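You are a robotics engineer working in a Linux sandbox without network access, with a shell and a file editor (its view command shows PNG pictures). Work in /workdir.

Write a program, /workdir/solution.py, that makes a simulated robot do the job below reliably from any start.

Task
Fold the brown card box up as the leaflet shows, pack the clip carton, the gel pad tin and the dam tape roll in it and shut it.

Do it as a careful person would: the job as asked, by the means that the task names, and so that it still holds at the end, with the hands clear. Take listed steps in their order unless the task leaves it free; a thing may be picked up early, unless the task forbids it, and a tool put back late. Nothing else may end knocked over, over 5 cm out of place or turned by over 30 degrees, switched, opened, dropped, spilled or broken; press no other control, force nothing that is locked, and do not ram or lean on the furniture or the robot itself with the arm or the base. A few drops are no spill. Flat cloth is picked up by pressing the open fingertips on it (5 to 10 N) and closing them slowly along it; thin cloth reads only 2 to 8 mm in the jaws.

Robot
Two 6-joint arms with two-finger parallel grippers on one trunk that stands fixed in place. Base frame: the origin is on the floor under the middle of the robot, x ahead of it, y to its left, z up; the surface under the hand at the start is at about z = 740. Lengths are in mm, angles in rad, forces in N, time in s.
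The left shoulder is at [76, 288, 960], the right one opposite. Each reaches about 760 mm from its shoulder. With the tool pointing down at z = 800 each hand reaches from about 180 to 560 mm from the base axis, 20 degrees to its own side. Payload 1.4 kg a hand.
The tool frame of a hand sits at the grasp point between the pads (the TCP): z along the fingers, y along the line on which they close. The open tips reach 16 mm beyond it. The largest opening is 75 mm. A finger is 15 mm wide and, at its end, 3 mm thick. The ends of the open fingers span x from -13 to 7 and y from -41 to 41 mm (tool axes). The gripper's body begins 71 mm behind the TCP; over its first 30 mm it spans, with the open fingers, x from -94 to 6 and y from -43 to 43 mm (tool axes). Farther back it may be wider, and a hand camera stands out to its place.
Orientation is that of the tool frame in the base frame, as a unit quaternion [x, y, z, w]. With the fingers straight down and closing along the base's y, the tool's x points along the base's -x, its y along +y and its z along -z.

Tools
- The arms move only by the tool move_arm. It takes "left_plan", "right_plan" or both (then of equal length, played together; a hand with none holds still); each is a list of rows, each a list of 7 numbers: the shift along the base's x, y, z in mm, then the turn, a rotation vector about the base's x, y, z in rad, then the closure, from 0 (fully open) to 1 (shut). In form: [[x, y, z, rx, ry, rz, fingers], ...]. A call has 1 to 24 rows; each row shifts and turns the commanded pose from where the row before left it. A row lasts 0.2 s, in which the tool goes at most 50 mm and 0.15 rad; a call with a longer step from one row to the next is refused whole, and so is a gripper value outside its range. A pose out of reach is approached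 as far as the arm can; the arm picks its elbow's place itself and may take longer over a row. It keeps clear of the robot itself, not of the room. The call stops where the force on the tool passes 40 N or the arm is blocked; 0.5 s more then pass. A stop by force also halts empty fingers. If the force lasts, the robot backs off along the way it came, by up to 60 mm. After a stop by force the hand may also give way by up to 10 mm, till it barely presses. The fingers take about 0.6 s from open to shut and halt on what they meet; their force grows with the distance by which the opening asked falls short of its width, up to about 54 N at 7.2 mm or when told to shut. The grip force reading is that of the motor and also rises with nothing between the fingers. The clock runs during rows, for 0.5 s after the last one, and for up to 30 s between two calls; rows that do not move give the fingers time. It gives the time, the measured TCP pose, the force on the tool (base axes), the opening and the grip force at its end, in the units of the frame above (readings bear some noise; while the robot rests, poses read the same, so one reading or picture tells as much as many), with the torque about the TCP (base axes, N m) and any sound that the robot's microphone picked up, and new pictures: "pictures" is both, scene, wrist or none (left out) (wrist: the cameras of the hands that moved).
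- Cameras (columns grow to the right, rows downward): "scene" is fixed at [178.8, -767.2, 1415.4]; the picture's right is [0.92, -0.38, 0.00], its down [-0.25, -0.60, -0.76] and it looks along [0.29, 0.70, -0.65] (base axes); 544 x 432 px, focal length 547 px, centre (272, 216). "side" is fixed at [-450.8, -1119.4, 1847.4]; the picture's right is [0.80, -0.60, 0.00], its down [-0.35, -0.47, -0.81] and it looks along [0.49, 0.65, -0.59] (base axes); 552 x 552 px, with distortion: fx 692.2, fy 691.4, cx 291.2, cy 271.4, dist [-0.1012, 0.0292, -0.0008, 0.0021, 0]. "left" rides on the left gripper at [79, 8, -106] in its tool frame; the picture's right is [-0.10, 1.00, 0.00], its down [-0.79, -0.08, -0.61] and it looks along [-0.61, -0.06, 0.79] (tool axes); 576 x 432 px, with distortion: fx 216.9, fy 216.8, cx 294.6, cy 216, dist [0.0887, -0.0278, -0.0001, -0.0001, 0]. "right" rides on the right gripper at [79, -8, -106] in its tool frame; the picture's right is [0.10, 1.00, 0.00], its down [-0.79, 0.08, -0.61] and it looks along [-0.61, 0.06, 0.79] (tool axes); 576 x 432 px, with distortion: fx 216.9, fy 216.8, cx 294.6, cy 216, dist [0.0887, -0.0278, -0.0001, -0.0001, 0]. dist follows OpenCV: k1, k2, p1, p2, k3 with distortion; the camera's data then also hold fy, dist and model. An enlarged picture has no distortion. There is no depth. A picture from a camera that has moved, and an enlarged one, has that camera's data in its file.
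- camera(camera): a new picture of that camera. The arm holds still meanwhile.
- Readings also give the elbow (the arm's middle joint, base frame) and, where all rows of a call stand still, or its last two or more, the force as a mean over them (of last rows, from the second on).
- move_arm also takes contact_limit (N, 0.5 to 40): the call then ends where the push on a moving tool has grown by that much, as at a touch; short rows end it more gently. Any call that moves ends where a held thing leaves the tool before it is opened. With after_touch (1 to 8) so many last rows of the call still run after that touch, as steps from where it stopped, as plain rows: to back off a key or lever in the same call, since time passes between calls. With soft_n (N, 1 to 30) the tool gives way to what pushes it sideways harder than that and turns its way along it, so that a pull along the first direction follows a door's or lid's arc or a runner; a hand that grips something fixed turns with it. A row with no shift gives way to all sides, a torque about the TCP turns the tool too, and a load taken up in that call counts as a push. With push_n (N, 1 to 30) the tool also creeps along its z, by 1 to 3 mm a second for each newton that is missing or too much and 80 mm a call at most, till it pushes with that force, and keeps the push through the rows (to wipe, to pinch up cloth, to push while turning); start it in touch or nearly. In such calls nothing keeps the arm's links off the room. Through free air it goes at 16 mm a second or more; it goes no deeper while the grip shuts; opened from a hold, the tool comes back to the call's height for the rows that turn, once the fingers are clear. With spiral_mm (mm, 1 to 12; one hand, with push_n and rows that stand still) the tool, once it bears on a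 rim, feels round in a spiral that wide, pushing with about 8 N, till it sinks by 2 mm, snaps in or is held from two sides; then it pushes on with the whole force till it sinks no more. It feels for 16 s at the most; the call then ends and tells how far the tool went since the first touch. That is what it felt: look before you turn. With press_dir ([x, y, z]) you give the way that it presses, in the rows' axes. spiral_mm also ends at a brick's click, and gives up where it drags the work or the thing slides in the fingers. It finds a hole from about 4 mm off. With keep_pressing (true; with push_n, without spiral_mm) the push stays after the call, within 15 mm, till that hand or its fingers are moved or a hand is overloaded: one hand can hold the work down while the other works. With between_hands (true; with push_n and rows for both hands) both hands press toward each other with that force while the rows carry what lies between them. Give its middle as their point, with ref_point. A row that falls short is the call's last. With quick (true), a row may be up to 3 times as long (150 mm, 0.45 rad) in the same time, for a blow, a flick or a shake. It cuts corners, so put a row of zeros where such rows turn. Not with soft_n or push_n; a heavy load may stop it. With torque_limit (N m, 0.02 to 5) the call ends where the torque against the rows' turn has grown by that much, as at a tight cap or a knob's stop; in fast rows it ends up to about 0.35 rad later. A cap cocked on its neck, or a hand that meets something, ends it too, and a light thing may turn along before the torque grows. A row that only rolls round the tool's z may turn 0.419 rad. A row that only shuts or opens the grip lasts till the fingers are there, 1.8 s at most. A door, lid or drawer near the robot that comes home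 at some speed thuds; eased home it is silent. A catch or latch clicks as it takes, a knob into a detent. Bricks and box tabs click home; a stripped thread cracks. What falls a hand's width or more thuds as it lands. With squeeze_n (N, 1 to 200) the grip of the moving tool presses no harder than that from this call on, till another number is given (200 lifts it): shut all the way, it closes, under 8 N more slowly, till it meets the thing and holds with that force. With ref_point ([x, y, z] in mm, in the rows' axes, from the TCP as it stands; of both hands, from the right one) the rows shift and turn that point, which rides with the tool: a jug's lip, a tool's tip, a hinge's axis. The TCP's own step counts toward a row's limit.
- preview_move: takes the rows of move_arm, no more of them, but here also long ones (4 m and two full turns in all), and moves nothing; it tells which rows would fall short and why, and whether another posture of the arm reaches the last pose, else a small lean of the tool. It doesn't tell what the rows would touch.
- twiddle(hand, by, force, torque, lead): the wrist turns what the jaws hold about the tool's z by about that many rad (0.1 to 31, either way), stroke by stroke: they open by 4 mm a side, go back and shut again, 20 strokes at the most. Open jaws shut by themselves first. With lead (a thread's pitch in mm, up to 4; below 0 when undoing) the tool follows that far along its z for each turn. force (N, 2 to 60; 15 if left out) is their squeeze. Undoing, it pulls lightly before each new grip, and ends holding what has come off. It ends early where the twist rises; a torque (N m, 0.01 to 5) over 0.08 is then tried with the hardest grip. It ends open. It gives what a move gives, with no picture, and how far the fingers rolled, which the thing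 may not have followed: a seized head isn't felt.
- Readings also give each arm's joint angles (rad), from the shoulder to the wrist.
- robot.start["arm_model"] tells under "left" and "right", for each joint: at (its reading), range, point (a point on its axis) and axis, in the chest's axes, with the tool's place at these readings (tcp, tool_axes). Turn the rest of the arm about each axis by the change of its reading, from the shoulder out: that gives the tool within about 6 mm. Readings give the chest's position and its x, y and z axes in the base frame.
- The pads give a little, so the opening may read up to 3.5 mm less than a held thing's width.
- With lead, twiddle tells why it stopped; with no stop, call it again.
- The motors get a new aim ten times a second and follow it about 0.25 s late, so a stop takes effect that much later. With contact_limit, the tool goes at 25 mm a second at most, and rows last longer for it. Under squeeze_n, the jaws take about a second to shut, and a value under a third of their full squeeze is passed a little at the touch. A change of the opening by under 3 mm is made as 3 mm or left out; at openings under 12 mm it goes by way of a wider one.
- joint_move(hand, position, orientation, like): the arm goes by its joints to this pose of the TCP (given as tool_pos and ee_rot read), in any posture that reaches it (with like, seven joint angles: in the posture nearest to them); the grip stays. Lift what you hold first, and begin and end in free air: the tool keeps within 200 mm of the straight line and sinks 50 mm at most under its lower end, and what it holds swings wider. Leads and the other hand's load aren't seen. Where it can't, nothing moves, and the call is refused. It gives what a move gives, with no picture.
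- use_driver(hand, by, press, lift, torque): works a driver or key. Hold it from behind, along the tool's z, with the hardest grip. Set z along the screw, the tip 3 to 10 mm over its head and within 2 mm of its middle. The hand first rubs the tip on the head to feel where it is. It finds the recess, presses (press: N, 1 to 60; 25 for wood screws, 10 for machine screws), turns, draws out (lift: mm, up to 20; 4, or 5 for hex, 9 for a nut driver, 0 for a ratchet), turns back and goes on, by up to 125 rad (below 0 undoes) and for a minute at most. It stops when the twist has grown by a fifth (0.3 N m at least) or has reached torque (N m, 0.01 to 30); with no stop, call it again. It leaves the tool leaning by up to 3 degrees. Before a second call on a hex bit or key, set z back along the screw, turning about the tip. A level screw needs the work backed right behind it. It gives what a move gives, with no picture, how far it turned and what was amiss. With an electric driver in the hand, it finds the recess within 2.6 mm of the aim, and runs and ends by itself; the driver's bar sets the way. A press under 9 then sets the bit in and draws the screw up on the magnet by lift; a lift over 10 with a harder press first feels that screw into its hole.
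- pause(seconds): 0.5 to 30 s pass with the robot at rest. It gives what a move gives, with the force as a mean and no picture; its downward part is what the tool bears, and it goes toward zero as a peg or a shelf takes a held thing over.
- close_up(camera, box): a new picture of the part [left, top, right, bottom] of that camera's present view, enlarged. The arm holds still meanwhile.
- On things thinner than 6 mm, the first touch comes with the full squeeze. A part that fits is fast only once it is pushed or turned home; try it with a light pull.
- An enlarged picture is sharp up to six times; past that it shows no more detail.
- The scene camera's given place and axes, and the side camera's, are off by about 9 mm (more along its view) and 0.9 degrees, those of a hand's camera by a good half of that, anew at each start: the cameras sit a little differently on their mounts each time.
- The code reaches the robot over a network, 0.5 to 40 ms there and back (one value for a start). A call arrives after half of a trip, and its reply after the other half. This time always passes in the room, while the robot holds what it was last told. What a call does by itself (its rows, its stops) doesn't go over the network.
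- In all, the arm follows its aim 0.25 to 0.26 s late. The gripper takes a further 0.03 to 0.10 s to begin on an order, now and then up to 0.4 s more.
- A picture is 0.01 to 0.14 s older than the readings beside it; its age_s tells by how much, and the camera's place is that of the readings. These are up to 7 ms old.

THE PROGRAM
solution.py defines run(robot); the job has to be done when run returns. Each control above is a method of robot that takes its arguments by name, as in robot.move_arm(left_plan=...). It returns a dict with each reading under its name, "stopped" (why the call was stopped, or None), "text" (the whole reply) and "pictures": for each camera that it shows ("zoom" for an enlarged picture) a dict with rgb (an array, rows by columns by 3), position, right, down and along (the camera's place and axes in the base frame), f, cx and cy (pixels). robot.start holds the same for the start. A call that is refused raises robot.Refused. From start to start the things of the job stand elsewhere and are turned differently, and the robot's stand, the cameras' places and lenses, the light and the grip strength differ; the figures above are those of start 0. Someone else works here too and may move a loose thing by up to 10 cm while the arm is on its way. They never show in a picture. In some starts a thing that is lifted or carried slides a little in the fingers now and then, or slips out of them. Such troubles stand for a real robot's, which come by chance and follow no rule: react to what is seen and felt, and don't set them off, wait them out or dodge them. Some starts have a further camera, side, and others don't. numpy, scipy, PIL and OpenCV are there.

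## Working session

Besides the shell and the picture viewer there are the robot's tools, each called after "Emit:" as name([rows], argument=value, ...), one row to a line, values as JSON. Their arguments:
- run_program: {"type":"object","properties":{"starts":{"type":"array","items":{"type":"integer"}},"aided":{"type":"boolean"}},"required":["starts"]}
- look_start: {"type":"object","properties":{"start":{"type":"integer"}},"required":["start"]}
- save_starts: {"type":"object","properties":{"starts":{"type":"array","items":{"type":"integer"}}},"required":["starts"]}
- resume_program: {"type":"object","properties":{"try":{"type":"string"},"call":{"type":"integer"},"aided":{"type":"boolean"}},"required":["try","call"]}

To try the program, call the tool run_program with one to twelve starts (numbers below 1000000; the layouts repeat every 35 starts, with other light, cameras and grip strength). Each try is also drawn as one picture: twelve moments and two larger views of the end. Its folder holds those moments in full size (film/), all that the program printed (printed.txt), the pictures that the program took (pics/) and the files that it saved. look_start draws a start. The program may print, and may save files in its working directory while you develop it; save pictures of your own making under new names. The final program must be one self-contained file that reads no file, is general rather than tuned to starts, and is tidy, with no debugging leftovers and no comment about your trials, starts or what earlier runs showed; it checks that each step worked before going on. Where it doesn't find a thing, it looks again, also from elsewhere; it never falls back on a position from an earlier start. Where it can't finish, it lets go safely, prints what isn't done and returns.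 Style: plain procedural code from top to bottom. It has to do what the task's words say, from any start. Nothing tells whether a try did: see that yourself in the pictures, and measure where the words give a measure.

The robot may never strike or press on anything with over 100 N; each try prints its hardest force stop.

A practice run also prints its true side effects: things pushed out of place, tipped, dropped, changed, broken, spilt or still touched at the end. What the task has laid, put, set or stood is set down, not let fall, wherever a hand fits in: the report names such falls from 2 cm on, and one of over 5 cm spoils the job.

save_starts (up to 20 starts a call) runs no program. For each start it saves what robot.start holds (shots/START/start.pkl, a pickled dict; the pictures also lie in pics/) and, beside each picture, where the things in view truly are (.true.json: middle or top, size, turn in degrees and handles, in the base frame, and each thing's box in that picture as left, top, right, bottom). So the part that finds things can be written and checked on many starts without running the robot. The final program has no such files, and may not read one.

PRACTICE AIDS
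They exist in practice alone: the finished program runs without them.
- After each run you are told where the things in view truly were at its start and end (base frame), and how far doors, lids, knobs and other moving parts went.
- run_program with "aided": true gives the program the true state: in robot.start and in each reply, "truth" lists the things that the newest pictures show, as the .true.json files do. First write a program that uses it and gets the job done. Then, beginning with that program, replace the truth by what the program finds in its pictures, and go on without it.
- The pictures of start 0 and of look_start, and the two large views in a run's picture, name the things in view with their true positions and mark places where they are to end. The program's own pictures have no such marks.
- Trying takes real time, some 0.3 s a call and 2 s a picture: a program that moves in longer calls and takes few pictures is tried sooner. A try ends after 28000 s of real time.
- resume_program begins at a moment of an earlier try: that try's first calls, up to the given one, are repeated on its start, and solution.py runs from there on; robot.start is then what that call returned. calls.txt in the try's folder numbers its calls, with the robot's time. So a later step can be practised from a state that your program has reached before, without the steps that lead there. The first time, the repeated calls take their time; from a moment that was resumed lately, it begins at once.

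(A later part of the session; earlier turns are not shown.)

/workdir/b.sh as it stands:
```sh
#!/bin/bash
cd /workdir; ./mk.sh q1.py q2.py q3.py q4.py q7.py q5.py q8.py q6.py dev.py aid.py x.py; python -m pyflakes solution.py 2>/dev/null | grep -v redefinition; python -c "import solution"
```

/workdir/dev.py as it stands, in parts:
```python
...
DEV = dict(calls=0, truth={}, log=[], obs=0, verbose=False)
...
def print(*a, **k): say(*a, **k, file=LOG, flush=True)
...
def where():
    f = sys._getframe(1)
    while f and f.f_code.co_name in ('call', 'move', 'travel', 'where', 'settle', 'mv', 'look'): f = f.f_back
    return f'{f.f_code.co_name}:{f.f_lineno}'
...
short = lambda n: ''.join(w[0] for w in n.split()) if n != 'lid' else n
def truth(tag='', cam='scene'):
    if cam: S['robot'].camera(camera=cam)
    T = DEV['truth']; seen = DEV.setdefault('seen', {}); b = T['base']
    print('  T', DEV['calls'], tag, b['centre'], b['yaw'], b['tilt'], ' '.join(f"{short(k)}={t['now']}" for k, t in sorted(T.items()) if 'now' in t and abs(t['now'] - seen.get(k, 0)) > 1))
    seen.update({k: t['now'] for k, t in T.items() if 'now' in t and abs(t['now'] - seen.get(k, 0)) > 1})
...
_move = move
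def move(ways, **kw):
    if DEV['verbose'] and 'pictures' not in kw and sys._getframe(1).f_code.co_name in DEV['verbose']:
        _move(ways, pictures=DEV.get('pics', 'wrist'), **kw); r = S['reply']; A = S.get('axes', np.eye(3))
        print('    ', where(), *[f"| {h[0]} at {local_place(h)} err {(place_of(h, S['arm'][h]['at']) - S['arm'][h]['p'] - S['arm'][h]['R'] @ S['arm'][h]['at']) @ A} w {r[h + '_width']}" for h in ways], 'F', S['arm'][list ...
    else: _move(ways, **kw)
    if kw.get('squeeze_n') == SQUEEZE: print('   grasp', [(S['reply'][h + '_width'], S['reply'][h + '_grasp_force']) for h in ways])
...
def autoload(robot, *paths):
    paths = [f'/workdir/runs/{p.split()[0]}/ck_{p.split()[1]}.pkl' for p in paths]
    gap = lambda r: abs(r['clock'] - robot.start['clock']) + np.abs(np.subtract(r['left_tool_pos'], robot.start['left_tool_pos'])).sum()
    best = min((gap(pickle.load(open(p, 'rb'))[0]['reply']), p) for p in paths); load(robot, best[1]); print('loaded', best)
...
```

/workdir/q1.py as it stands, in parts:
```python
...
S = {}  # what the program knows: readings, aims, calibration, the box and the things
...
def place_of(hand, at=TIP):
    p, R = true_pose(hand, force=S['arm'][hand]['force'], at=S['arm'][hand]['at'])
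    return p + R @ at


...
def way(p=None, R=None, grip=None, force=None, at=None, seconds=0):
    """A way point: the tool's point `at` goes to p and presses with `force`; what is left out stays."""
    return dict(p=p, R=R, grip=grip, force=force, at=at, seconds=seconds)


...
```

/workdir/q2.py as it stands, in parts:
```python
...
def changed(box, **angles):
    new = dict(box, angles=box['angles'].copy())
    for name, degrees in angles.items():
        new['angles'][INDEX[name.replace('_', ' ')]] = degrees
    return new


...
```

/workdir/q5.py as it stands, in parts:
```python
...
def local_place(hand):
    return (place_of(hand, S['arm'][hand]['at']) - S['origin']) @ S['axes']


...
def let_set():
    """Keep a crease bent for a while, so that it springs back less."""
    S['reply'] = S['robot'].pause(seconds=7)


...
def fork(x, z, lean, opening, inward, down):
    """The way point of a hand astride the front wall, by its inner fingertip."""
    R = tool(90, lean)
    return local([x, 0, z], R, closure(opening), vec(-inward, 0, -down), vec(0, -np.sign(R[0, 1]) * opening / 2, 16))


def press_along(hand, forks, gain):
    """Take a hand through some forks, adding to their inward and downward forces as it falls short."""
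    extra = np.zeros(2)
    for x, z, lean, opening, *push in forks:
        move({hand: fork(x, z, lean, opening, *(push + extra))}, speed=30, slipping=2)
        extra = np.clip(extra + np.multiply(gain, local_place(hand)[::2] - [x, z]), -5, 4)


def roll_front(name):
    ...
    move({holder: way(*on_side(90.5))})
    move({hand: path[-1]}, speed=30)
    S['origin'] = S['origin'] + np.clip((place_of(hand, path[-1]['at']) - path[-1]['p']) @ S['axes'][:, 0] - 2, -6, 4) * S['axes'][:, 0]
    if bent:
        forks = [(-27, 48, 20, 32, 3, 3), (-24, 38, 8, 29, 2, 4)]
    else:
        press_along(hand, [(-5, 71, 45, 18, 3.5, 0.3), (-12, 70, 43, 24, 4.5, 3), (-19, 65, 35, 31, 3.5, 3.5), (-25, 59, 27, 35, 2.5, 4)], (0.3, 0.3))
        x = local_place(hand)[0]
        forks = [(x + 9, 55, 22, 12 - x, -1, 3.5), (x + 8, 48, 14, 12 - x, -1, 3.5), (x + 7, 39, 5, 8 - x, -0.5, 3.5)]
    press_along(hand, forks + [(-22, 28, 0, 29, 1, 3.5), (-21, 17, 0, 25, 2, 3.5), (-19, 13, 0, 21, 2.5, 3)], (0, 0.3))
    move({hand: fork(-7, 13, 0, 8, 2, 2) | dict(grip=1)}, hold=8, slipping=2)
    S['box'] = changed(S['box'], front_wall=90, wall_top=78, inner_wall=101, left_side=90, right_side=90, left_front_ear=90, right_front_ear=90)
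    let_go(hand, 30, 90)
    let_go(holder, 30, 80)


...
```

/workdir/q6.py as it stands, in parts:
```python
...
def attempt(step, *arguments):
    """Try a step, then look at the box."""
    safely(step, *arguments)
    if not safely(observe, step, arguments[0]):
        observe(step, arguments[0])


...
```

```bash
cd /workdir; cat q7.py dev.py aid.py sm.py
```

```text
# ---------------------------------------------------------------- seeing the box

def label_map():
    x, y = np.meshgrid(np.arange(-150, 151), np.arange(-190, 301), indexing='ij')
    return sum((i + 1) * within(panel[3], x + 0.01, y + 0.01) for i, panel in enumerate(PANELS.values())) - 1


LABELS = label_map()


def card_along(frames, eye, points):
    """For each panel, how far behind each point the line of sight meets it (infinite where it doesn't)."""
    turns, shifts = frames
    start, rays = np.einsum('pji,pj->pi', turns, eye - shifts)[:, None], (points - eye) @ turns
    share = -start[..., 2] / (rays[..., 2] + 1e-9)
    x, y = (np.clip(start[..., i] + share * rays[..., i] + low + 0.5, 0, LABELS.shape[i] - 1).astype(int) for i, low in enumerate((150, 190)))
    hit = (LABELS[x, y] == np.arange(len(turns))[:, None]) & (share > 0)
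    return np.where(hit, (share - 1) * np.linalg.norm(points - eye, axis=1), np.inf)


def prepared(cam):
    """A camera with the images that the box is fitted to."""
    rgb = cam['rgb'].astype(np.float32)
    scale = np.mean(cam['focal']) / np.linalg.norm(S['box']['p'] - cam['position'])
    robot = cv2.morphologyEx(np.uint8((rgb.max(2) < 70) & (brownness(cam['rgb']) < 0.2)), cv2.MORPH_OPEN, np.ones((5, 5)))
    return dict(cam, scale=scale, mask=card_mask(cam['rgb']), free=1 - cv2.dilate(robot, np.ones((5, 5))),
                card=cv2.GaussianBlur(rgb[..., 0] - rgb[..., 2], (0, 0), 0.7) / 14,
                shade=cv2.GaussianBlur(np.log(rgb[..., 0] + 10), (0, 0), max(0.7, scale)) / 0.12)


def contours(cam, frames):
    """The edge points that a camera sees: their panels, flat places, pixels and outward normals, and which have no card behind."""
    turns, shifts = (part[EDGE_PANEL] for part in frames)
    points, out = shifts + np.einsum('nij,nj->ni', turns[..., :2], EDGE_PLACE), np.einsum('nij,nj->ni', turns[..., :2], EDGE_OUT)
    along = np.cross(turns[..., 2], out)
    aside = np.cross(along, points - cam['position'])
    aside *= (np.sign((aside * out).sum(1)) / np.linalg.norm(aside, axis=1))[:, None]
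    face = HALF * np.sign((aside * turns[..., 2]).sum(1))
    points = points + face[:, None] * turns[..., 2]
    before, behind = (card_along(frames, cam['position'], points + step * aside) for step in (-0.5, 3))
    before[EDGE_PANEL, np.arange(len(points))] = np.inf
    pixels, behind = project(cam, points), behind.min(0)
    seen = (before.min(0) > -3) & (behind > 8) & in_picture(cam, pixels)
    seen[seen] = pick(cam['free'], pixels[seen], 0) > 0
    tangent, outward = (project(cam, (points + step)[seen]) - pixels[seen] for step in (along, aside))
    normal = tangent[:, ::-1] * [-1, 1]
    normal *= (np.sign((normal * outward).sum(1)) / (np.linalg.norm(normal, axis=1) + 1e-9))[:, None]
    return EDGE_PANEL[seen], np.c_[EDGE_PLACE, face][seen], pixels[seen], normal, np.isinf(behind[seen])


def edge_strength(cam, pixels, normal, outline, offsets):
    """How much the picture looks like a card's edge at offsets along the normals; about 1 for a faint one."""
    line = pixels[:, None] + normal[:, None] * offsets[:, None]
    step = normal[:, None] * max(1, 1.2 * cam['scale'])
    card, shade = (pick(cam[key], line - step) - pick(cam[key], line + step) for key in ('card', 'shade'))
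    return np.where(outline[:, None], card, np.abs(shade))


def likeness(cams, box):
    """How well a state of the box agrees with the pictures, by the area that it covers and by its edges."""
    frames, points, total = panel_frames(box), outline_points(box), 0
    for cam in cams:
        pixels, shape = project(cam, points), np.zeros(cam['mask'].shape, np.uint8)
        for i in range(len(PANELS)):
            cv2.fillPoly(shape, [np.int32((pixels[:OUTLINES][EDGE_PANEL[:OUTLINES] == i] - 0.5) * 16)], 1, shift=4)
        strength = edge_strength(cam, *contours(cam, frames)[2:], cam['scale'] * vec(-1.5, 0, 1.5)).max(1)
        total += cv2.sumElems(cam['mask'] * shape)[0] / cam['scale'] ** 2 / 40 + (np.clip(strength, 0, 1.5) - 0.7).sum()
    return total


def refine(cams, box, loose, reaches):
    """Fit the box's place and its loose angles to the edges near its own. Gives it, and the share of its outline that the pictures bear out.

    Each picture may also shift a little, as its camera is not known exactly."""
    def state(v):
        angles = box['angles'].copy()
        angles[index] = v[3:3 + len(index)]
        return dict(flat_box(*v[:3]), angles=angles)

    def misfits(v):
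        turns, shifts = panel_frames(state(v))
        return np.concatenate([(((project(cam, shifts[panel] + np.einsum('nij,nj->ni', turns[panel], place)) - found) / cam['scale'] + slip) * normal).sum(1)
                               for (cam, panel, place, found, normal), slip in zip(matches, v[3 + len(index):].reshape(-1, 2))] + [(v - prior) / spread])

    index = [INDEX[name] for name in loose]
    values = prior = np.r_[box['p'][:2], heading(box['R'][:, 0]), box['angles'][index], np.zeros(2 * len(cams))]
    spread = np.r_[50, 50, 20, list(loose.values()), np.full(2 * len(cams), SLIP)]
    for reach in reaches:
        matches, outlines, count = [], [], 0
        for cam, slip in zip(cams, values[3 + len(index):].reshape(-1, 2)):
            panel, place, pixels, normal, outline = contours(cam, panel_frames(state(values)))
            pixels = pixels + slip * cam['scale']
            offsets = np.arange(-reach * cam['scale'] - 1, reach * cam['scale'] + 1.1, 0.5)
            strength = edge_strength(cam, pixels, normal, outline, offsets)
            k = np.clip((strength * np.exp(-0.5 * (offsets / reach / cam['scale']) ** 2)).argmax(1), 1, len(offsets) - 2)
            a, b, c = (strength[np.arange(len(k)), k + i] for i in (-1, 0, 1))
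            found = pixels + normal * (offsets[k] + np.clip(0.25 * (a - c) / np.minimum(a - 2 * b + c, -1e-6), -0.5, 0.5))[:, None]
            ok = (b > 0.6) & (outline | (reach < 7))
            matches.append((cam, panel[ok], place[ok], found[ok], normal[ok]))
            outlines.append(outline[ok])
            count += outline.sum()
        outline, errors = np.concatenate(outlines), misfits(values)
        slopes = np.column_stack([misfits(values + step) - errors for step in np.eye(len(values)) / 100]) * 100
        change = np.zeros(len(values))
        for _ in range(5):
            left = (errors + slopes @ change)[:len(outline)]
            weights = np.r_[np.where(outline, 0.5, INNER) / np.hypot(1, left / (reach / 4)), np.ones(len(values))]
            change = -np.linalg.lstsq(slopes * weights[:, None], errors * weights, rcond=None)[0]
        values = values + change
    return state(values), (outline & (np.abs(left) < 1.8)).sum() / (count + 20)


def outcomes(box, step, name):
    """The states that a step may have left, and how freely (degrees) each angle may differ from them."""
    if step in (roll_front, press_tabs) and not S['locked']:
        rolls = [(wall, top, inner) for wall in (0, 15, 33, 50, 70) for top, inner in ((0, 0), (0, 16), (15, 45), (33, 72), (52, 62))]
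        return ([changed(box, front_wall=a, wall_top=b, inner_wall=c) for a, b, c in rolls + [(90, 82, 98)]],
                {'front wall': 5, 'wall top': 0.3, 'inner wall': 0.5, 'left side': 1, 'right side': 1})
    if step is shut_lid:
        return ([changed(box, back_wall=wall, lid=lid) for wall in (40, 55, 72, 88) for lid in (0, 18, 36, 54, 72, 90)],
                {'back wall': 3, 'lid': 5, 'lid flap': 1})
    if step is raise_back:
        return [changed(box, back_wall=wall, base=tilt) for wall in range(0, 60, 10) for tilt in (0, wall)], {'back wall': 5}
    if step in (pry_up, push_over, fold_ear, fold_wing, fold_flap):
        parent = PANELS[name][0]
        return [changed(box, **{name: degrees}) for degrees in range(0, 115, 8)], {name: 5} | ({parent: 1.5} if step is fold_ear else {})
    return [], {}


def swaying(box):
    """The angles that change unasked once the lid is raised: it sways, and the tray may rock onto the back wall."""
    return {name: 3 for name in ('base', 'back wall') if box['angles'][INDEX[name]] > 20}


def fit_box(cams, expected, step, name):
    """The state of the box that the pictures show, starting from the expected one, and the share of its outline that they bear out."""
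    cams = [prepared(cam) for cam in cams]
    box = max(expected, refine(cams, expected, swaying(expected), (16, 10, 6, 4))[0], key=lambda guess: likeness(cams, guess))
    guesses, loose = outcomes(box, step, name)
    if swaying(box):
        guesses += [changed(box, base=tilt) for tilt in (0, box['angles'][INDEX['back wall']])]
    guesses = [box] + sorted(guesses, key=lambda guess: -likeness(cams, guess))[:2]
    fits = [refine(cams, guess, swaying(guess) | loose, (8, 5, 3, 3)) for guess in guesses]
    return max(fits, key=lambda fit: likeness(cams, fit[0]))


def observe(step, name):
    """Look at the box after a step. Where it isn't as expected, search the table for it, also from elsewhere."""
    for post in POSTS[:3]:
        hands = look({h: looking(h) for h in HANDS if h not in S['busy']}, 'wrist')
        S['cams'] = [scene_camera(enlarged(scene_camera(S['lens']['scene']), outline_points(S['box']))), *hands]
        box, share = fit_box(S['cams'], S['box'], step, name)
        if share > 0.45:
            S['box'] = box
            return
        if S['busy']:
            back_off()
        S['box'] = search_box(look_from(post)[0], box)[0]
    raise Trouble('the box is not to be made out')


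HALF = 1.3
SLIP = 0.3
INNER = 0.25
OUTLINES = np.flatnonzero(EDGE_PANEL == len(PANELS) - 1).max() + 1

# ================= development aids
import pickle, os, time, sys
np.set_printoptions(precision=1, suppress=True, linewidth=200)
DEV = dict(calls=0, truth={}, log=[], obs=0, verbose=False)
LOG = open('log.txt', 'a') if 'runs' in os.getcwd() else sys.stdout
say = print
def print(*a, **k): say(*a, **k, file=LOG, flush=True)
class Spy:
    def __init__(s, robot): s.r = robot; s.start = robot.start; s.Refused = robot.Refused; note(robot.start)
    def __getattr__(s, name):
        def call(**kw):
            r = getattr(s.r, name)(**kw); DEV['calls'] += 1; note(r)
            if r.get('stopped') or 'short by' in r['text']: print('   STOP', DEV['calls'], where(), r['stopped'], [l[:200] for l in r['text'].split('\n') if 'short by' in l])
            for l in r['text'].split('\n'):
                if 'heard' in l or 'click' in l: print('   SOUND', DEV['calls'], where(), l[:120])
            return r
        return call
def where():
    f = sys._getframe(1)
    while f and f.f_code.co_name in ('call', 'move', 'travel', 'where', 'settle', 'mv', 'look'): f = f.f_back
    return f'{f.f_code.co_name}:{f.f_lineno}'
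def note(r):
    for t in r.get('truth', []) or []: DEV['truth'][t['name'].replace('brown card box', '').strip() or 'base'] = dict(t, call=DEV['calls'])
def save(name):
    pickle.dump(({k: v for k, v in S.items() if k != 'robot'}, DEV), open(f'ck_{name}.pkl', 'wb')); print('CHECKPOINT', name, 'call', DEV['calls'], 't', S['reply']['clock'], 'real', round(time.time() - T0))
def load(robot, path):
    s, d = pickle.load(open(path, 'rb')); S.clear(); S.update(s); DEV.update(d); S['robot'] = Spy(robot)
T0 = time.time()
short = lambda n: ''.join(w[0] for w in n.split()) if n != 'lid' else n
def truth(tag='', cam='scene'):
    if cam: S['robot'].camera(camera=cam)
    T = DEV['truth']; seen = DEV.setdefault('seen', {}); b = T['base']
    print('  T', DEV['calls'], tag, b['centre'], b['yaw'], b['tilt'], ' '.join(f"{short(k)}={t['now']}" for k, t in sorted(T.items()) if 'now' in t and abs(t['now'] - seen.get(k, 0)) > 1))
    seen.update({k: t['now'] for k, t in T.items() if 'now' in t and abs(t['now'] - seen.get(k, 0)) > 1})
def true_box():
    T = DEV['truth']; tilted = T['base']['tilt'] > 4; P, Q = ([], []) if tilted else ([(0, 0)], [T['base']['centre'][:2]])
    for n in ('back wall',) if tilted else ('left side', 'right side', 'front wall', 'back wall'):
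        if n in T and (tilted or T[n]['call'] == T['base']['call']): P.append(PANELS[n][1]); Q.append(T[n]['pivot'][:2])
    P = np.array(P, float); Q = np.array(Q, float)
    x = least_squares(lambda v: np.r_[((P @ about(UP, v[2])[:2, :2].T) + v[:2] - Q).ravel(), v[2] - T['base']['yaw']], [*Q[0], T['base']['yaw']]).x
    b = flat_box(*x)
    for n, i in INDEX.items():
        if n in T and 'now' in T[n]: b['angles'][i] = T[n]['now']
    if tilted: b['angles'][0] = T['base']['tilt']
    return b
def true_thing(n):
    t = DEV['truth'][n]; return vec(*t['centre'][:2], t['centre'][2] - SIZES[n][2] / 2, t.get('yaw', 0))
def record(kind, **data):
    DEV['obs'] += 1
    pickle.dump(dict(data, kind=kind, true=true_box() if has_truth() else None, off=DEV.get('off'), things={n: true_thing(n) for n in SIZES if n in DEV['truth']}, step=DEV.get('step'), truth=DEV['truth'],
                     S={k: v for k, v in S.items() if k in ('box', 'things', 'cal', 'scene', 'edge', 'busy', 'locked')}, joints={h: read_joints(h) for h in HANDS}), open(f"obs_{DEV['obs']:03d}.pkl", 'wb'))
def zoom(P, rad, name='scene'):
    return enlarged(camera_of(S['lens']['scene']), np.asarray(P) + rad * np.vstack([np.eye(3), -np.eye(3)]))
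def W(*v): b = S['box']; return b['p'] + b['R'] @ (vec(*v) - [0, 0, 1.5])
def hgap(): return round(float(gap_between(*[balls(*true_pose(h)) for h in HANDS])))
_move = move
def move(ways, **kw):
    if DEV['verbose'] and 'pictures' not in kw and sys._getframe(1).f_code.co_name in DEV['verbose']:
        _move(ways, pictures=DEV.get('pics', 'wrist'), **kw); r = S['reply']; A = S.get('axes', np.eye(3))
        print('    ', where(), *[f"| {h[0]} at {local_place(h)} err {(place_of(h, S['arm'][h]['at']) - S['arm'][h]['p'] - S['arm'][h]['R'] @ S['arm'][h]['at']) @ A} w {r[h + '_width']}" for h in ways], 'F', S['arm'][list(ways)[0]]['force'] @ A, 'gap', hgap(), end=''); truth(cam=None)
    else: _move(ways, **kw)
    if kw.get('squeeze_n') == SQUEEZE: print('   grasp', [(S['reply'][h + '_width'], S['reply'][h + '_grasp_force']) for h in ways])
_safely = safely
def safely(step, *a):
    if step not in (observe, travel): DEV['step'] = f"{step.__name__} {a[0]}"; save_quiet()
    return _safely(step, *a)
def save_quiet():
    pickle.dump(({k: v for k, v in S.items() if k != 'robot'}, DEV), open(f"ck_{DEV['calls']}.pkl", 'wb')); print('>', DEV['calls'], DEV['step'], 't', round(S['reply']['clock']))
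STAGES = ['start', 'sides', 'ears', 'front', 'back', 'pack', 'shut']
def stages(first='start', last='shut'):
    for i in range(STAGES.index(first), STAGES.index(last) + 1):
        JOB[i][1](); save(STAGES[i])
def start(robot):
    begin(Spy(robot))
def autoload(robot, *paths):
    paths = [f'/workdir/runs/{p.split()[0]}/ck_{p.split()[1]}.pkl' for p in paths]
    gap = lambda r: abs(r['clock'] - robot.start['clock']) + np.abs(np.subtract(r['left_tool_pos'], robot.start['left_tool_pos'])).sum()
    best = min((gap(pickle.load(open(p, 'rb'))[0]['reply']), p) for p in paths); load(robot, best[1]); print('loaded', best)
_run = run
def full(robot):
    try: _run(Spy(robot))
    finally: say([l.strip()[:150] for l in open('log.txt') if l.startswith(('Giving', 'The '))], 'drawn back', sum(l.startswith('Drawing') for l in open('log.txt')))
# ---- compare vision with the truth
def has_truth(): return 'base' in DEV['truth']
def set_off():
    if has_truth(): DEV['off'] = S['box']['p'] - true_box()['p']; print('off', DEV['off'], round(wrap(heading(S['box']['R'][:, 0]) - heading(true_box()['R'][:, 0])), 2), end=' ')
    print('scene', S['scene'][:3], np.degrees(S['scene'][3:]), 'views', len(S['views']))
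_calibrate, _recheck, _fit_box, _find_things, _spot_thing = calibrate, recheck_calibration, fit_box, find_things, spot_thing
def calibrate(): _calibrate(); set_off(); print('edge', S['edge'], 'box', S['spots'])
def recheck_calibration(): _recheck(); set_off()
def fit_box(cams, expected, step, name):
    b, share = _fit_box(cams, expected, step, name); record('box', cams=cams, expected=expected, fitted=b, share=share, stepname=step.__name__, name=name)
    old = DEV.get('angles', np.zeros(15)); DEV['angles'] = b['angles']
    line = f"  seen #{DEV['obs']} {share:.2f} {b['p'][0]:.0f} {b['p'][1]:.0f} {heading(b['R'][:, 0]):.1f} " + ' '.join(f"{short(n)}={b['angles'][i]:.0f}" for n, i in INDEX.items() if abs(b['angles'][i] - old[i]) > 2)
    if has_truth():
        t = true_box(); d = b['p'] - t['p'] - DEV['off']; e = b['angles'] - t['angles']
        line += f" | err {d[0]:.1f} {d[1]:.1f} {wrap(heading(b['R'][:, 0]) - heading(t['R'][:, 0])):.1f} " + ' '.join(f"{short(n)}:{b['angles'][i]:.0f}({t['angles'][i]:.0f})" for n, i in INDEX.items() if abs(e[i]) > 4 and (i not in (2, 3) or b['angles'][1] < 80))
    print(line); return b, share
def thing_line(n, spot):
    if not has_truth() or n not in DEV['truth']: return f'{n.split()[-1]} {spot}'
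    d = spot - true_thing(n) - [*DEV['off'], 0]
    return f"{n.split()[-1]} {spot} err {d[0]:.0f} {d[1]:.0f} {0 if is_round(n) else wrap(2 * d[3]) / 2:.0f}" + (f" TILT {DEV['truth'][n]['tilt']}" if DEV['truth'][n].get('tilt', 0) > 4 else '')
def find_things(*names):
    c = DEV['calls']
    try: _find_things(*names)
    finally: record('things', cams=S['cams'])
    print(f"  found #{DEV['obs']} +{DEV['calls'] - c}", '; '.join(thing_line(n, S['things'][n]) for n in names))
def spot_thing(name, cam):
    m, spot = _spot_thing(name, cam)
    if sys._getframe(1).f_code.co_name == 'carry': record('thing', cams=[cam], name=name); print(f"  hover #{DEV['obs']} {m:.2f}", thing_line(name, spot))
    return m, spot
import sys,glob,re
for d in sorted(sum([glob.glob(f'/workdir/runs/{a}*') for a in sys.argv[1:]],[])):
    L=open(d+'/log.txt').read().split('\n'); out=[]; steps=[]; prev=None
    for i,l in enumerate(L):
        l=l.strip()
        if l.startswith('>'):
            w=l.split(); cur=' '.join(w[2:-2]); call=w[1]; steps.append(cur)
            if cur==prev and not cur.startswith('slide'): out.append(f'again {call} {cur[:40]} after: {last[:110]}')
            prev=cur
        elif l.startswith('seen'):
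            last=l; m=re.search(r'err (\S+) (\S+) (\S+)(.*)',l)
            if float(l.split()[2])<0.5 or m and (abs(float(m[1]))>3.5 or abs(float(m[2]))>3.5 or abs(float(m[3]))>1.6 or any(abs(int(a)-int(b))>9 for a,b in re.findall(r':(-?\d+)\((-?\d+)\)',m[4]))): out.append(f'{call} {cur[:24]}: {l[:150]}')
        elif l.startswith(('found','hover')):
            last=l
            if any(abs(int(a))>5 or abs(int(b))>5 or abs(int(c))>6 for a,b,c in re.findall(r'err (-?\d+) (-?\d+) (-?\d+)',l)) and l.startswith('hover') or 'TILT' in l or any(abs(int(a))>14 or abs(int(b))>14 for a,b,c in re.findall(r'err (-?\d+) (-?\d+) (-?\d+)',l)): out.append(l[:170])
        elif l.startswith('STOP'):
            if 'press_along' not in l or 'left the tool' not in l: out.append(re.sub(r'\(the readings.*|; the commanded.*','',l)[:150])
        elif l.startswith(('Drawing','Giving','The ')) and 'cut short' not in l: out.append(l[:150])
    print('==',d.split('/')[-1],len(steps),'steps; last:',prev,'|',last[:120] if steps else ''); print('\n'.join('  '+o for o in out))
```

```bash
cd /workdir; ls runs | tail -40; for s in 2 3 5 6 7; do echo "== $s"; grep -n -A14 "roll_front" runs/082_start$s/log.txt | cut -c1-190 | head -40; done
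```

```text
053_start12
054_start12
055_start12
056_start12
057_start12
058_start12
059_start12
060_start12
061_start12
062_start12
063_start12
063_start4
064_start12
064_start8
065_start12
066_start12
067_start12
068_start12
069_start12
070_start12
071_start12
072_start12
073_start1
073_start12
073_start4
073_start8
074_start12
075_start12
076_start12
077_start4
078_start12
079_start4
080_start12
081_start12
082_start0
082_start2
082_start3
082_start5
082_start6
082_start7
== 2
36:> 226 roll_front front wall t 643
37-  seen #18 0.80 361 5 0.6 fw=90 wt=78 iw=101 rs=89 ls=91 | err 0.8 0.0 0.6 
38-> 254 press_tabs wall top t 698
39-  seen #19 0.74 360 5 0.4  | err 0.4 0.2 0.2 
40-> 269 press_tabs wall top t 728
41-  seen #20 0.74 360 5 0.3  | err 0.2 0.2 0.2 
42-> 284 press_tabs wall top t 758
43-  seen #21 0.74 359 4 0.2  | err -0.6 -0.1 0.2 
44-The front wall stands, but its tabs were not heard to click.
45-> 299 raise_back back wall t 789
46-  seen #22 0.62 361 5 0.6 b=42 bw=42 | err 1.3 0.5 0.6 fw:90(53) rs:88(83) ls:91(84)
47-> 311 hold_front [ 440. -150.    5.] t 829
48-Drawing back: the right hand missed the card
49-  seen #23 0.33 360 2 0.2 b=23 bw=64 | err -2.1 -2.1 -0.6 b:23(0) fw:90(52) bw:64(41) rs:88(83) ls:91(84)
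50-  seen #24 0.33 358 2 -0.3 b=0 bw=42 | err -4.4 -2.1 -1.1 fw:90(52) rs:88(83) ls:91(84)
== 3
40:> 239 roll_front front wall t 690
41-  seen #19 0.89 363 10 1.6 fw=88 wt=82 iw=98 rs=89 ls=92 lfe=90 | err 1.2 0.9 1.0 
42-> 265 press_tabs wall top t 743
43-   SOUND 273 press_tabs:1271 heard: click, click
44-  seen #20 0.88 363 10 1.4 wt=90 iw=90 | err 0.6 0.9 0.8 
45-> 279 raise_back back wall t 772
46-  seen #21 0.84 363 10 1.6 b=43 bw=43 | err 0.7 0.9 0.6 
47-> 291 hold_front [ 440. -150.    5.] t 811
48-  seen #22 0.60 435 -133 5.7 b=0 | err 1.9 7.3 0.9 bw:44(39)
49-> 303 fold_wing left lid wing t 836
50-  seen #23 0.84 439 -142 6.4 bw=40 llw=89 | err 3.7 1.3 0.5 
51-> 316 hold_front [ 400. -120.   20.] t 878
52-  seen #24 0.82 402 -123 18.4  | err 3.0 2.0 0.8 
53-> 319 fold_wing right lid wing t 883
54-  seen #25 0.85 401 -122 18.3 bw=34 rlw=89 | err 3.0 1.7 0.8 
== 5
38:> 239 roll_front front wall t 686
39-  seen #19 0.79 380 10 3.4 fw=50 iw=16 | err 1.7 -0.7 0.2 wt:-0(9) iw:16(1)
40:> 266 roll_front front wall t 741
41-   STOP 288 press_along:1220 stopped in row 4 (right hand): the held thing left the tool; the commanded pose is now the measured one []
42-  seen #20 0.85 384 12 4.4 fw=89 wt=78 iw=101 rs=89 ls=90 | err 1.6 -0.8 -0.0 
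43-> 296 press_tabs wall top t 799
44-   SOUND 304 press_tabs:1271 heard: click, click
45-  seen #21 0.89 384 12 4.4 wt=90 iw=90 | err 1.2 -1.0 -0.1 
46-> 310 raise_back back wall t 829
47-  seen #22 0.87 385 12 4.4 b=44 bw=44 | err 2.0 -0.8 0.4 
48-> 322 hold_front [ 440. -150.    5.] t 868
49-  seen #23 0.25 442 -132 5.2 b=0 bw=52 | err -0.4 0.1 -0.1 bw:52(39)
50-  seen #24 0.83 447 -134 4.9 bw=39 | err 0.5 -1.2 -0.2 
51-> 338 hold_front [ 440. -150.    5.] t 910
52-  seen #25 0.75 442 -142 5.3  | err 1.1 -1.0 -0.2 
53-> 345 fold_wing left lid wing t 926
54-  seen #26 0.73 441 -145 5.7 llw=91 | err 1.7 0.1 -0.0 
== 6
40:> 237 roll_front front wall t 676
41-  seen #20 0.79 359 6 0.1 fw=51 wt=52 iw=62 ls=85 | err 1.4 0.4 0.3 
42:> 265 roll_front front wall t 731
43-  seen #21 0.80 361 7 1.0  | err 1.4 0.0 0.2 
44:> 284 roll_front front wall t 773
45-  seen #22 0.80 361 9 1.9  | err 1.8 -0.2 0.1 
46:> 306 roll_front front wall t 819
47-  seen #23 0.81 362 12 3.1  | err 1.3 0.2 0.2 
48-Giving up, as the front wall is not folded. Not done: rolling the front wall, folding the back wall, the wings and the flap, packing, shutting the lid
== 7
41:> 239 roll_front front wall t 693
42-  seen #20 0.21 377 4 2.5 fw=73 wt=15 iw=45 rs=90 ls=90 | err -2.0 -40.6 -0.2 fw:73(52) wt:15(8) iw:45(1) rs:90(83) ls:90(84)
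43-  seen #21 0.66 380 46 2.4 fw=52 wt=-0 iw=15 rs=87 ls=86 | err 0.8 0.9 -0.2 wt:-0(8) iw:15(1)
44-> 271 shift_by_side [379.   0.   0.] t 762
45-  seen #22 0.66 380 2 0.9  | err 0.6 0.7 0.0 wt:-0(8) iw:15(1)
46:> 279 roll_front front wall t 784
47-  seen #23 0.73 384 3 2.3 wt=33 iw=72 | err 1.2 0.3 0.1 wt:33(50) iw:72(43)
48:> 308 roll_front front wall t 840
49-   STOP 320 press_along:1220 stopped in row 3 (right hand): the held thing left the tool; the commanded pose is now the measured one []
50-  seen #24 0.79 386 6 3.3 wt=52 iw=62 | err 1.6 -0.1 -0.2 
51:> 327 roll_front front wall t 882
52-  seen #25 0.80 388 9 4.2  | err 1.1 0.6 0.2 
53-Giving up, as the front wall is not folded. Not done: rolling the front wall, folding the back wall, the wings and the flap, packing, shutting the lid
```

```bash
cd /workdir; for d in runs/079* runs/080* runs/081*; do echo "== $d"; cut -c1-200 $d/log.txt | tail -40; done
```

```text
== runs/079_start4
loaded (np.float64(0.5), '/workdir/runs/073_start4/ck_256.pkl')
> 256 roll_front front wall t 733
     roll_front:1241 | l at [-94.4 -88.5  45.6] err [1.5 1.7 1.3] w 2.2 F [0. 0. 1.] gap 212  T 264  [420.0, -13.0, 762.0] 0.0 7 bw=2.2 lbe=89.8 lfe=90.3 ls=79.4 lid=1.7 rbe=87.6 rfe=90.0 rs=81.5
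     roll_front:1242 | r at [94.5 -1.2  4.5] err [ 0.5 -1.2 -1.5] w 0.0 F [0. 0. 0.] gap 191  T 265  [420.0, -13.0, 762.0] 0.0 7 
     roll_front:1244 | l at [-93.7 -90.6  21.5] err [-0.7 -0.5 -4.2] w 2.2 F [  0.   0. -14.] gap 186  T 266  [422.0, -8.0, 742.0] 1.0 0 bw=0.1 fw=7.1 iw=2.9 ls=82.0 lid=-0.1 wt=3.5
     roll_front:1245 | r at [21.5 -1.  55.9] err [ 2.5 -1.  -0.1] w 0.0 F [-2.  0.  0.] gap 114  T 267  [423.0, -7.0, 741.0] 2.0 0 fw=70.0
     roll_front:1246 | l at [-95.  -85.9  22. ] err [-2.   0.4 -4. ] w 2.2 F [  0.   0. -14.] gap 107  T 268  [423.0, -7.0, 741.0] 2.0 0 ls=90.3
     roll_front:1247 | r at [ 0.2  1.7 57.6] err [0.2 1.7 2.6] w 0.0 F [-3.5  0.   0. ] gap 91  T 269  [423.0, -6.0, 741.0] 2.0 0 fw=90.6 iw=1.8
     press_along:1218 | r at [-5.6  3.5 74.6] err [-0.6  3.5  3.6] w 17.8 F [-3.5  0.  -0.3] gap 91  T 270  [423.0, -4.0, 741.0] 2.0 0 iw=6.2 lfe=93.4 rfe=91.7 wt=8.7
     press_along:1218 | r at [-6.3  3.5 67.4] err [ 5.7  3.5 -2.6] w 23.6 F [-4.3  0.  -4.1] gap 93  T 271  [423.0, -4.0, 741.0] 2.0 0 iw=8.8 lfe=95.9 wt=12.1
     press_along:1218 | r at [-13.8   3.2  65.1] err [5.2 3.2 0.1] w 31.1 F [-5.  -0.  -3.8] gap 90  T 272  [423.0, -4.0, 741.0] 2.0 0 iw=10.5 lfe=110.6 rfe=97.1 wt=28.9
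     press_along:1218 | r at [-20.2   3.1  59.2] err [4.8 3.1 0.2] w 34.9 F [-5.6 -0.  -4.3] gap 87  T 273  [423.0, -4.0, 741.0] 2.0 0 lfe=113.8 rfe=99.0 wt=52.4
     press_along:1218 | r at [-14.9   4.2  60.4] err [-3.8  4.2  5.4] w 32.4 F [ 1.   0.  -3.5] gap 87  T 274  [423.0, -4.0, 741.0] 2.0 0 fw=89.1 iw=8.3 lfe=90.6 rfe=94.9 wt=50.1
     press_along:1218 | r at [-15.3   4.1  57.9] err [-3.1  4.1  9.9] w 32.2 F [ 1.  -0.  -5.1] gap 71  T 275  [423.0, -4.0, 741.0] 2.0 0 fw=90.5 rfe=97.5 wt=53.4
     press_along:1218 | r at [-18.4   4.2  44.7] err [-5.2  4.2  5.7] w 28.3 F [ 0.5 -0.  -7.5] gap 45  T 276  [423.0, -4.0, 741.0] 2.0 0 iw=9.9 rfe=94.4 rs=91.2 wt=98.0
     press_along:1218 | r at [-20.9   3.9  43.5] err [ 1.1  3.9 15.5] w 27.7 F [-1.   0.  -7.5] gap 30  T 277  [423.0, -4.0, 741.0] 2.0 0 iw=12.6
     press_along:1218 | r at [-25.4   3.6  12.6] err [-4.4  3.6 -5.4] w 25.4 F [-2.   0.  -7.5] gap 21  T 278  [423.0, -4.0, 741.0] 2.0 0 iw=57.5 rfe=92.0
     press_along:1218 | r at [-23.1   3.4  12.1] err [-4.1  3.4 -3.9] w 23.2 F [-2.5  0.  -5.4] gap 22  T 279  [423.0, -4.0, 741.0] 2.0 0 iw=61.0 rfe=90.2 wt=96.9
     roll_front:1256 | r at [-8.7  3.5 14.4] err [-1.7  3.5 -1.6] w 8.6 F [-2.  0. -1.] gap 32  T 280  [423.0, -4.0, 742.0] 2.0 0 iw=109.6 rs=88.3 wt=70.5
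     roll_front:1257 | r at [-8.3  3.6 14.3] err [-1.3  3.6 -1.7] w 9.2 F [-2.  0. -1.] gap 32  T 281  [423.0, -4.0, 742.0] 2.0 0 
   SOUND 282 roll_front:1259 heard: click, click
     roll_front:1259 | r at [-7.7  3.4  6.2] err [0.6 3.4 0.2] w 9.5 F [  0.   0. -10.] gap 32  T 282  [423.0, -4.0, 741.0] 2.0 0 iw=99.9 wt=80.5
     roll_front:1259 | r at [-6.8  4.2  0.8] err [ 0.9  4.2 -5.2] w 9.4 F [  0.   0. -16.] gap 34  T 283  [423.0, -4.0, 741.0] 2.0 0 
  seen #21 0.86 419 2 2.3 fw=89 wt=82 iw=98 rs=89 ls=91 | err 1.0 1.2 0.5 
  T 289  [423.0, -4.0, 741.0] 2.0 0 iw=98.7
> 289 press_tabs wall top t 795
  seen #22 0.90 419 2 2.3 wt=90 iw=90 | err 1.1 1.1 0.5 
  T 304  [423.0, -4.0, 742.0] 2.0 0 fw=89.4 iw=89.8 wt=89.4
== runs/080_start12
loaded (np.float64(0.3000000000000682), '/workdir/runs/074_start12/ck_291.pkl')
> 291 roll_front front wall t 810
     roll_front:1244 | l at [-91.6 -86.   26.2] err [1.4 4.2 0.4] w 1.9 F [  0.   0. -14.] gap 126  T 299  [364.0, 0.0, 741.0] 0.0 0 fw=52.1 iw=75.0 llw=1.3 ls=81.1 rfe=85.2 rs=86.4 wt=32.5
     roll_front:1245 | r at [-21.3  -6.2  64.3] err [-3.3 -6.2  0.3] w 42.9 F [-3.   0.   0.5] gap 88  T 300  [364.0, 0.0, 744.0] 0.0 2 fw=79.1 ls=82.8 rfe=88.1
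     roll_front:1246 | l at [-92.1 -82.5  26.3] err [0.9 3.7 0.3] w 1.9 F [  0.   0. -14.] gap 80  T 301  [364.0, 0.0, 744.0] 0.0 2 ls=91.4
     roll_front:1247 | r at [-28.9  -4.1  55.3] err [ 1.1 -4.1 -4.2] w 35.9 F [-4.  0.  0.] gap 75  T 302  [365.0, 1.0, 743.0] 1.0 1 fw=90.5 rfe=91.3
     press_along:1218 | r at [-27.3  -3.8  43.5] err [-0.3 -3.8 -4.5] w 32.4 F [-3.  0. -3.] gap 62  T 303  [365.0, 2.0, 741.0] 1.0 0 fw=88.7 iw=82.0 ls=89.9 rfe=89.4 wt=34.7
     press_along:1218 | r at [-26.2  -3.9  36.7] err [-2.2 -3.9 -1.3] w 28.6 F [-2.   0.  -2.7] gap 38  T 304  [365.0, 2.0, 741.0] 1.0 0 fw=90.4 iw=91.5 rfe=91.5 wt=37.9
     press_along:1218 | r at [-25.   -2.5  27.9] err [-3.  -2.5 -0.1] w 28.6 F [-1.   0.  -1.8] gap 21  T 305  [365.0, 2.0, 741.0] 1.0 0 fw=88.6 iw=100.4 rfe=89.4 wt=41.2
     press_along:1218 | r at [-22.4  -2.9  22.4] err [-1.4 -2.9  4.4] w 23.8 F [-2.   0.  -1.7] gap 20  T 306  [365.0, 2.0, 741.0] 1.0 0 fw=90.4 iw=108.0 rfe=91.2 wt=44.3
     press_along:1218 | r at [-18.5  -2.8  19.9] err [ 0.5 -2.8  3.9] w 20.5 F [-2.5 -0.  -2.5] gap 21  T 307  [365.0, 2.0, 741.0] 1.0 0 iw=111.7 wt=47.4
     roll_front:1256 | r at [-6.  -1.6 19.7] err [ 1.  -1.6  3.7] w 8.1 F [-2.  0. -1.] gap 28  T 308  [365.0, 2.0, 741.0] 1.0 0 iw=121.8 rfe=90.0 rs=87.6 wt=57.5
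     roll_front:1257 | r at [-6.  -1.6 19.7] err [ 1.  -1.6  3.7] w 8.1 F [-2.  0. -1.] gap 28  T 309  [365.0, 2.0, 741.0] 1.0 0 
     roll_front:1259 | r at [-4.3 -1.5 17.7] err [ 1.6 -1.5 11.7] w 8.1 F [  0.   0. -10.] gap 29  T 310  [365.0, 2.0, 741.0] 1.0 0 
     roll_front:1259 | r at [-4.3 -1.3 18. ] err [ 0.  -1.3 12. ] w 8.1 F [  0.   0. -16.] gap 29  T 311  [365.0, 2.0, 741.0] 1.0 0 iw=120.7 wt=58.7
     roll_front:1259 | r at [-3.1 -3.4 16.9] err [ 1.2 -3.4 10.9] w 8.1 F [  0.   0. -22.] gap 32  T 312  [365.0, 2.0, 741.0] 1.0 0 
     roll_front:1259 | r at [-3.  -3.6 16.8] err [ 0.1 -3.6 10.8] w 8.4 F [  0.   0. -26.] gap 32  T 313  [365.0, 2.0, 741.0] 1.0 0 
  seen #23 0.80 369 3 1.1  | err 1.6 0.4 -0.1 rfe:90(85)
  T 319  [366.0, 2.0, 741.0] 1.0 0 fw=52.3 iw=75.1 ls=85.8 rfe=85.3 wt=33.0
== runs/081_start12
loaded (np.float64(0.3000000000000682), '/workdir/runs/074_start12/ck_291.pkl')
> 291 roll_front front wall t 810
     roll_front:1244 | l at [-94.5 -91.6  24.8] err [-1.5 -1.5 -0.9] w 1.9 F [  0.   0. -14.] gap 131  T 296  [360.0, 2.0, 742.0] 0.0 0 fw=52.1 iw=75.0 llw=1.3 ls=81.8 rfe=85.2 rs=86.5 wt=32.5
     roll_front:1245 | r at [-23.6  -5.4  65.4] err [-5.6 -5.4  1.4] w 42.9 F [-3.   0.   0.5] gap 92  T 297  [361.0, 3.0, 744.0] 1.0 2 fw=76.7 ls=83.3 rfe=87.8
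     roll_front:1246 | l at [-96.2 -86.1  24.5] err [-3.2  0.1 -1.5] w 1.9 F [  0.   0. -14.] gap 84  T 298  [361.0, 4.0, 744.0] 1.0 1 ls=91.9
     roll_front:1247 | r at [-31.   -4.   56.4] err [-1.  -4.  -3.1] w 35.9 F [-4.  0.  0.] gap 77  T 299  [361.0, 4.0, 742.0] 1.0 1 fw=90.5 rfe=91.3
     roll_front:1256 | r at [-7.  -2.  26.2] err [-0.  -2.   4.2] w 9.7 F [-2.  0. -1.] gap 27  T 304  [361.0, 4.0, 741.0] 1.0 0 iw=122.2 ls=90.8 rfe=90.0 rs=87.6 wt=53.7
     roll_front:1258 | r at [-5.6 -2.7  9.8] err [ 1.4 -2.7  3.8] w 9.2 F [ 0.  0. -8.] gap 29  T 305  [361.0, 4.0, 741.0] 1.0 0 iw=120.0 wt=59.4
     roll_front:1258 | r at [-4.6 -1.8  5.9] err [ 1.  -1.8 -0.1] w 9.2 F [  0.   0. -14.] gap 31  T 306  [361.0, 4.0, 741.0] 1.0 0 
  seen #23 0.78 365 5 1.1  | err 1.9 0.9 0.1 rfe:90(85)
  T 312  [362.0, 3.0, 741.0] 1.0 0 fw=52.2 iw=75.1 ls=85.8 rfe=85.3 wt=33.4
```

```bash
cd /workdir; cp q5.py old/q5_082.py; python - <<'EOF'
s=open('q5.py').read()
old=s[s.index("        forks = [(x + 9, 55, 22, 12 - x, -1, 3.5)"):s.index("    S['box'] = changed(S['box'], front_wall=90, wall_top=78")]
new='''        press_along(hand, [(x + 9, 55, 22, 12 - x, -1, 3.5), (x + 8, 48, 14, 12 - x, -1, 3.5), (x + 7, 39, 5, 8 - x, -0.5, 3.5)], (0, 0.3))
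        let_set()
        move({hand: way()})
        forks = []
    press_along(hand, forks + [(-22, 28, 0, 29, 1, 3.5), (-21, 17, 0, 25, 2, 3.5), (-19, 13, 0, 21, 2.5, 3)], (0, 0.3))
    for squeeze in (22, 14, 28):
        move({hand: fork(-7, 13, 0, 8, 2, 2) | dict(grip=1)}, hold=4, slipping=2, squeeze_n=squeeze)
        for force in (10, 18, 26):
            if S['clicks'] < 2 and local_place(hand)[2] > 4:
                move({hand: fork(-7, 8, 0, 8, 0, force) | dict(grip=1)}, slipping=2)
        if S['clicks'] >= 2:
            break
        move({hand: [fork(-7, 8, 0, 8, 0, 0) | dict(grip=1), fork(-10, 8, 0, 15, 2, 0), fork(-10, 15, 0, 15, 2, 0)]}, slipping=2, squeeze_n=200)
'''
s=s.replace(old,new); open('q5.py','w').write(s)
d=open('dev.py').read()
old=d[d.index("        print('    ', where(), *[f\"| {h[0]} at"):d.index("    else: _move(ways, **kw)")]
new='''        T = DEV['truth']; i = lambda v: ' '.join(f'{x:.0f}' for x in v)
        print('  ', where().split(':')[1], *[f"{h[0]} {i(local_place(h))} e {i((place_of(h, S['arm'][h]['at']) - S['arm'][h]['p'] - S['arm'][h]['R'] @ S['arm'][h]['at']) @ A)} w{r[h + '_width']:.1f}" for h in ways], 'F', i(S['arm'][list(ways)[0]]['force'] @ A), end=''); brief()
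'''
d=d.replace(old,new)
d+='''
def brief():
    T = DEV['truth']; seen = DEV.setdefault('seen', {}); b = T['base']; pose = [round(v) for v in (*b['centre'], b['yaw'], b['tilt'])]
    moved = np.abs(np.subtract(pose, DEV.get('pose', 0))).max() > 1
    if moved: DEV['pose'] = pose
    print(' |', *pose * int(moved), ' '.join(f"{short(k)}={t['now']:.0f}" for k, t in sorted(T.items()) if 'now' in t and abs(t['now'] - seen.get(k, 0)) > 1.5))
    seen.update({k: t['now'] for k, t in T.items() if 'now' in t and abs(t['now'] - seen.get(k, 0)) > 1.5})
'''
open('dev.py','w').write(d)
EOF
cat > x.py <<'EOF'
def run(robot):
    autoload(robot,'082_start2 226','082_start3 239','082_start5 239','082_start6 237','082_start7 239'); DEV['verbose']=['press_along','roll_front']
    attempt(roll_front,'front wall'); truth()
EOF
./b.sh; grep -n "pictures=DEV" dev.py
```

```text
60:        _move(ways, pictures=DEV.get('pics', 'wrist'), **kw); r = S['reply']; A = S.get('axes', np.eye(3))
```

Emit:
resume_program(try="082_start7", call=239, aided=true)

```text
start 7: the program ran to its end; ended at 764 s after 36 calls; force stops 0; side effects: none; picture: runs/083_start7/film.png
truly, at the start (base frame, mm): brown card box middle [429.0, 87.0, 741.0], turned -108.0 degrees; clip carton middle [501.0, -139.0, 750.0], turned 42.0 degrees; brown card box inside top [431.0, 86.0, 743.0], turned -108.0 degrees; gel pad tin middle [424.0, -242.0, 749.0], turned -121.0 degrees; dam tape roll middle [474.0, 362.0, 749.0], turned 108.0 degrees; brown card box left front ear middle [373.0, 222.0, 741.0], turned to -0.0 degrees (shut 90.0, open 0.0); brown card box front wall middle [340.0, 116.0, 741.0], turned to -0.0 degrees (shut 90.0, open 0.0); brown card box wall top middle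 [314.0, 125.0, 741.0], turned to -0.0 degrees (shut 90.0, open 0.0); brown card box inner wall middle [287.0, 133.0, 741.0], turned to -0.0 degrees (shut 90.0, open 0.0); brown card box right front ear middle [304.0, 11.0, 741.0], turned to -0.0 degrees (shut 90.0, open 0.0); brown card box right side middle [395.0, -19.0, 741.0], turned to 0.0 degrees (shut 90.0, open 0.0); brown card box left side middle [464.0, 192.0, 741.0], turned to 0.0 degrees (shut 90.0, open 0.0); brown card box right back ear middle [483.0, -48.0, 741.0], turned to 0.0 degrees (shut 90.0, open 0.0); brown card box left back ear middle [552.0, 163.0, 741.0], turned to 0.0 degrees (shut 90.0, open 0.0); brown card box back wall middle [518.0, 58.0, 741.0], turned to -0.0 degrees (shut 90.0, open 0.0); brown card box right lid wing middle [574.0, -66.0, 741.0], turned to 0.0 degrees (shut 90.0, open 0.0)
truly, at the end (base frame, mm): brown card box middle [371.0, 1.0, 742.0], turned 1.0 degrees; clip carton middle [403.0, -408.0, 750.0], turned 44.0 degrees; brown card box inside top [371.0, 3.0, 743.0], turned 1.0 degrees; gel pad tin middle [506.0, -405.0, 749.0], turned -120.0 degrees; dam tape roll middle [474.0, 362.0, 749.0], turned 108.0 degrees; brown card box lid flap middle [368.0, 268.0, 742.0], turned to 0.3 degrees (shut 90.0, open 0.0); brown card box wall top middle [372.0, -65.0, 791.0], turned to 82.3 degrees (shut 90.0, open 0.0); brown card box left front ear middle [315.0, -65.0, 765.0], turned to 89.6 degrees (shut 90.0, open 0.0); brown card box front wall middle [372.0, -68.0, 766.0], turned to 89.5 degrees (shut 90.0, open 0.0); brown card box lid middle [369.0, 184.0, 742.0], turned to -0.1 degrees (shut 90.0, open 0.0); brown card box left lid wing middle [268.0, 185.0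, 742.0], turned to 0.3 degrees (shut 90.0, open 0.0); brown card box inner wall middle [372.0, -61.0, 767.0], turned to 96.8 degrees (shut 90.0, open 0.0); brown card box right front ear middle [430.0, -64.0, 767.0], turned to 89.6 degrees (shut 90.0, open 0.0); brown card box right lid wing middle [469.0, 188.0, 742.0], turned to 0.5 degrees (shut 90.0, open 0.0); brown card box left side middle [285.0, 0.0, 766.0], turned to 91.2 degrees (shut 90.0, open 0.0); brown card box back wall middle [370.0, 95.0, 742.0], turned to 0.1 degrees (shut 90.0, open 0.0)
truly, parts that move: brown card box left front ear turns from 90 (shut) to 0 (open) degrees: -0 at the start, -11.1 to 154.1 on the way, 89.6 at the end; brown card box front wall turns from 90 (shut) to 0 (open) degrees: -0 at the start, -1.1 to 91 on the way, 89.5 at the end; brown card box wall top turns from 90 (shut) to 0 (open) degrees: -0 at the start, -0.5 to 98.3 on the way, 82.3 at the end; brown card box inner wall turns from 90 (shut) to 0 (open) degrees: -0 at the start, -0 to 98.1 on the way, 96.8 at the end; brown card box right front ear turns from 90 (shut) to 0 (open) degrees: -0 at the start, -16.3 to 154.6 on the way, 89.6 at the end; brown card box right side turns from 90 (shut) to 0 (open) degrees: 0 at the start, 0 to 142 on the way, 88.8 at the end; brown card box left side turns from 90 (shut) to 0 (open) degrees: 0 at the start, 0 to 139.9 on the way, 91.2 at the end; brown card box right back ear turns from 90 (shut) to 0 (open) degrees: 0 at the start, -16.3 to 153.8 on the way, 90.9 at the end
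```

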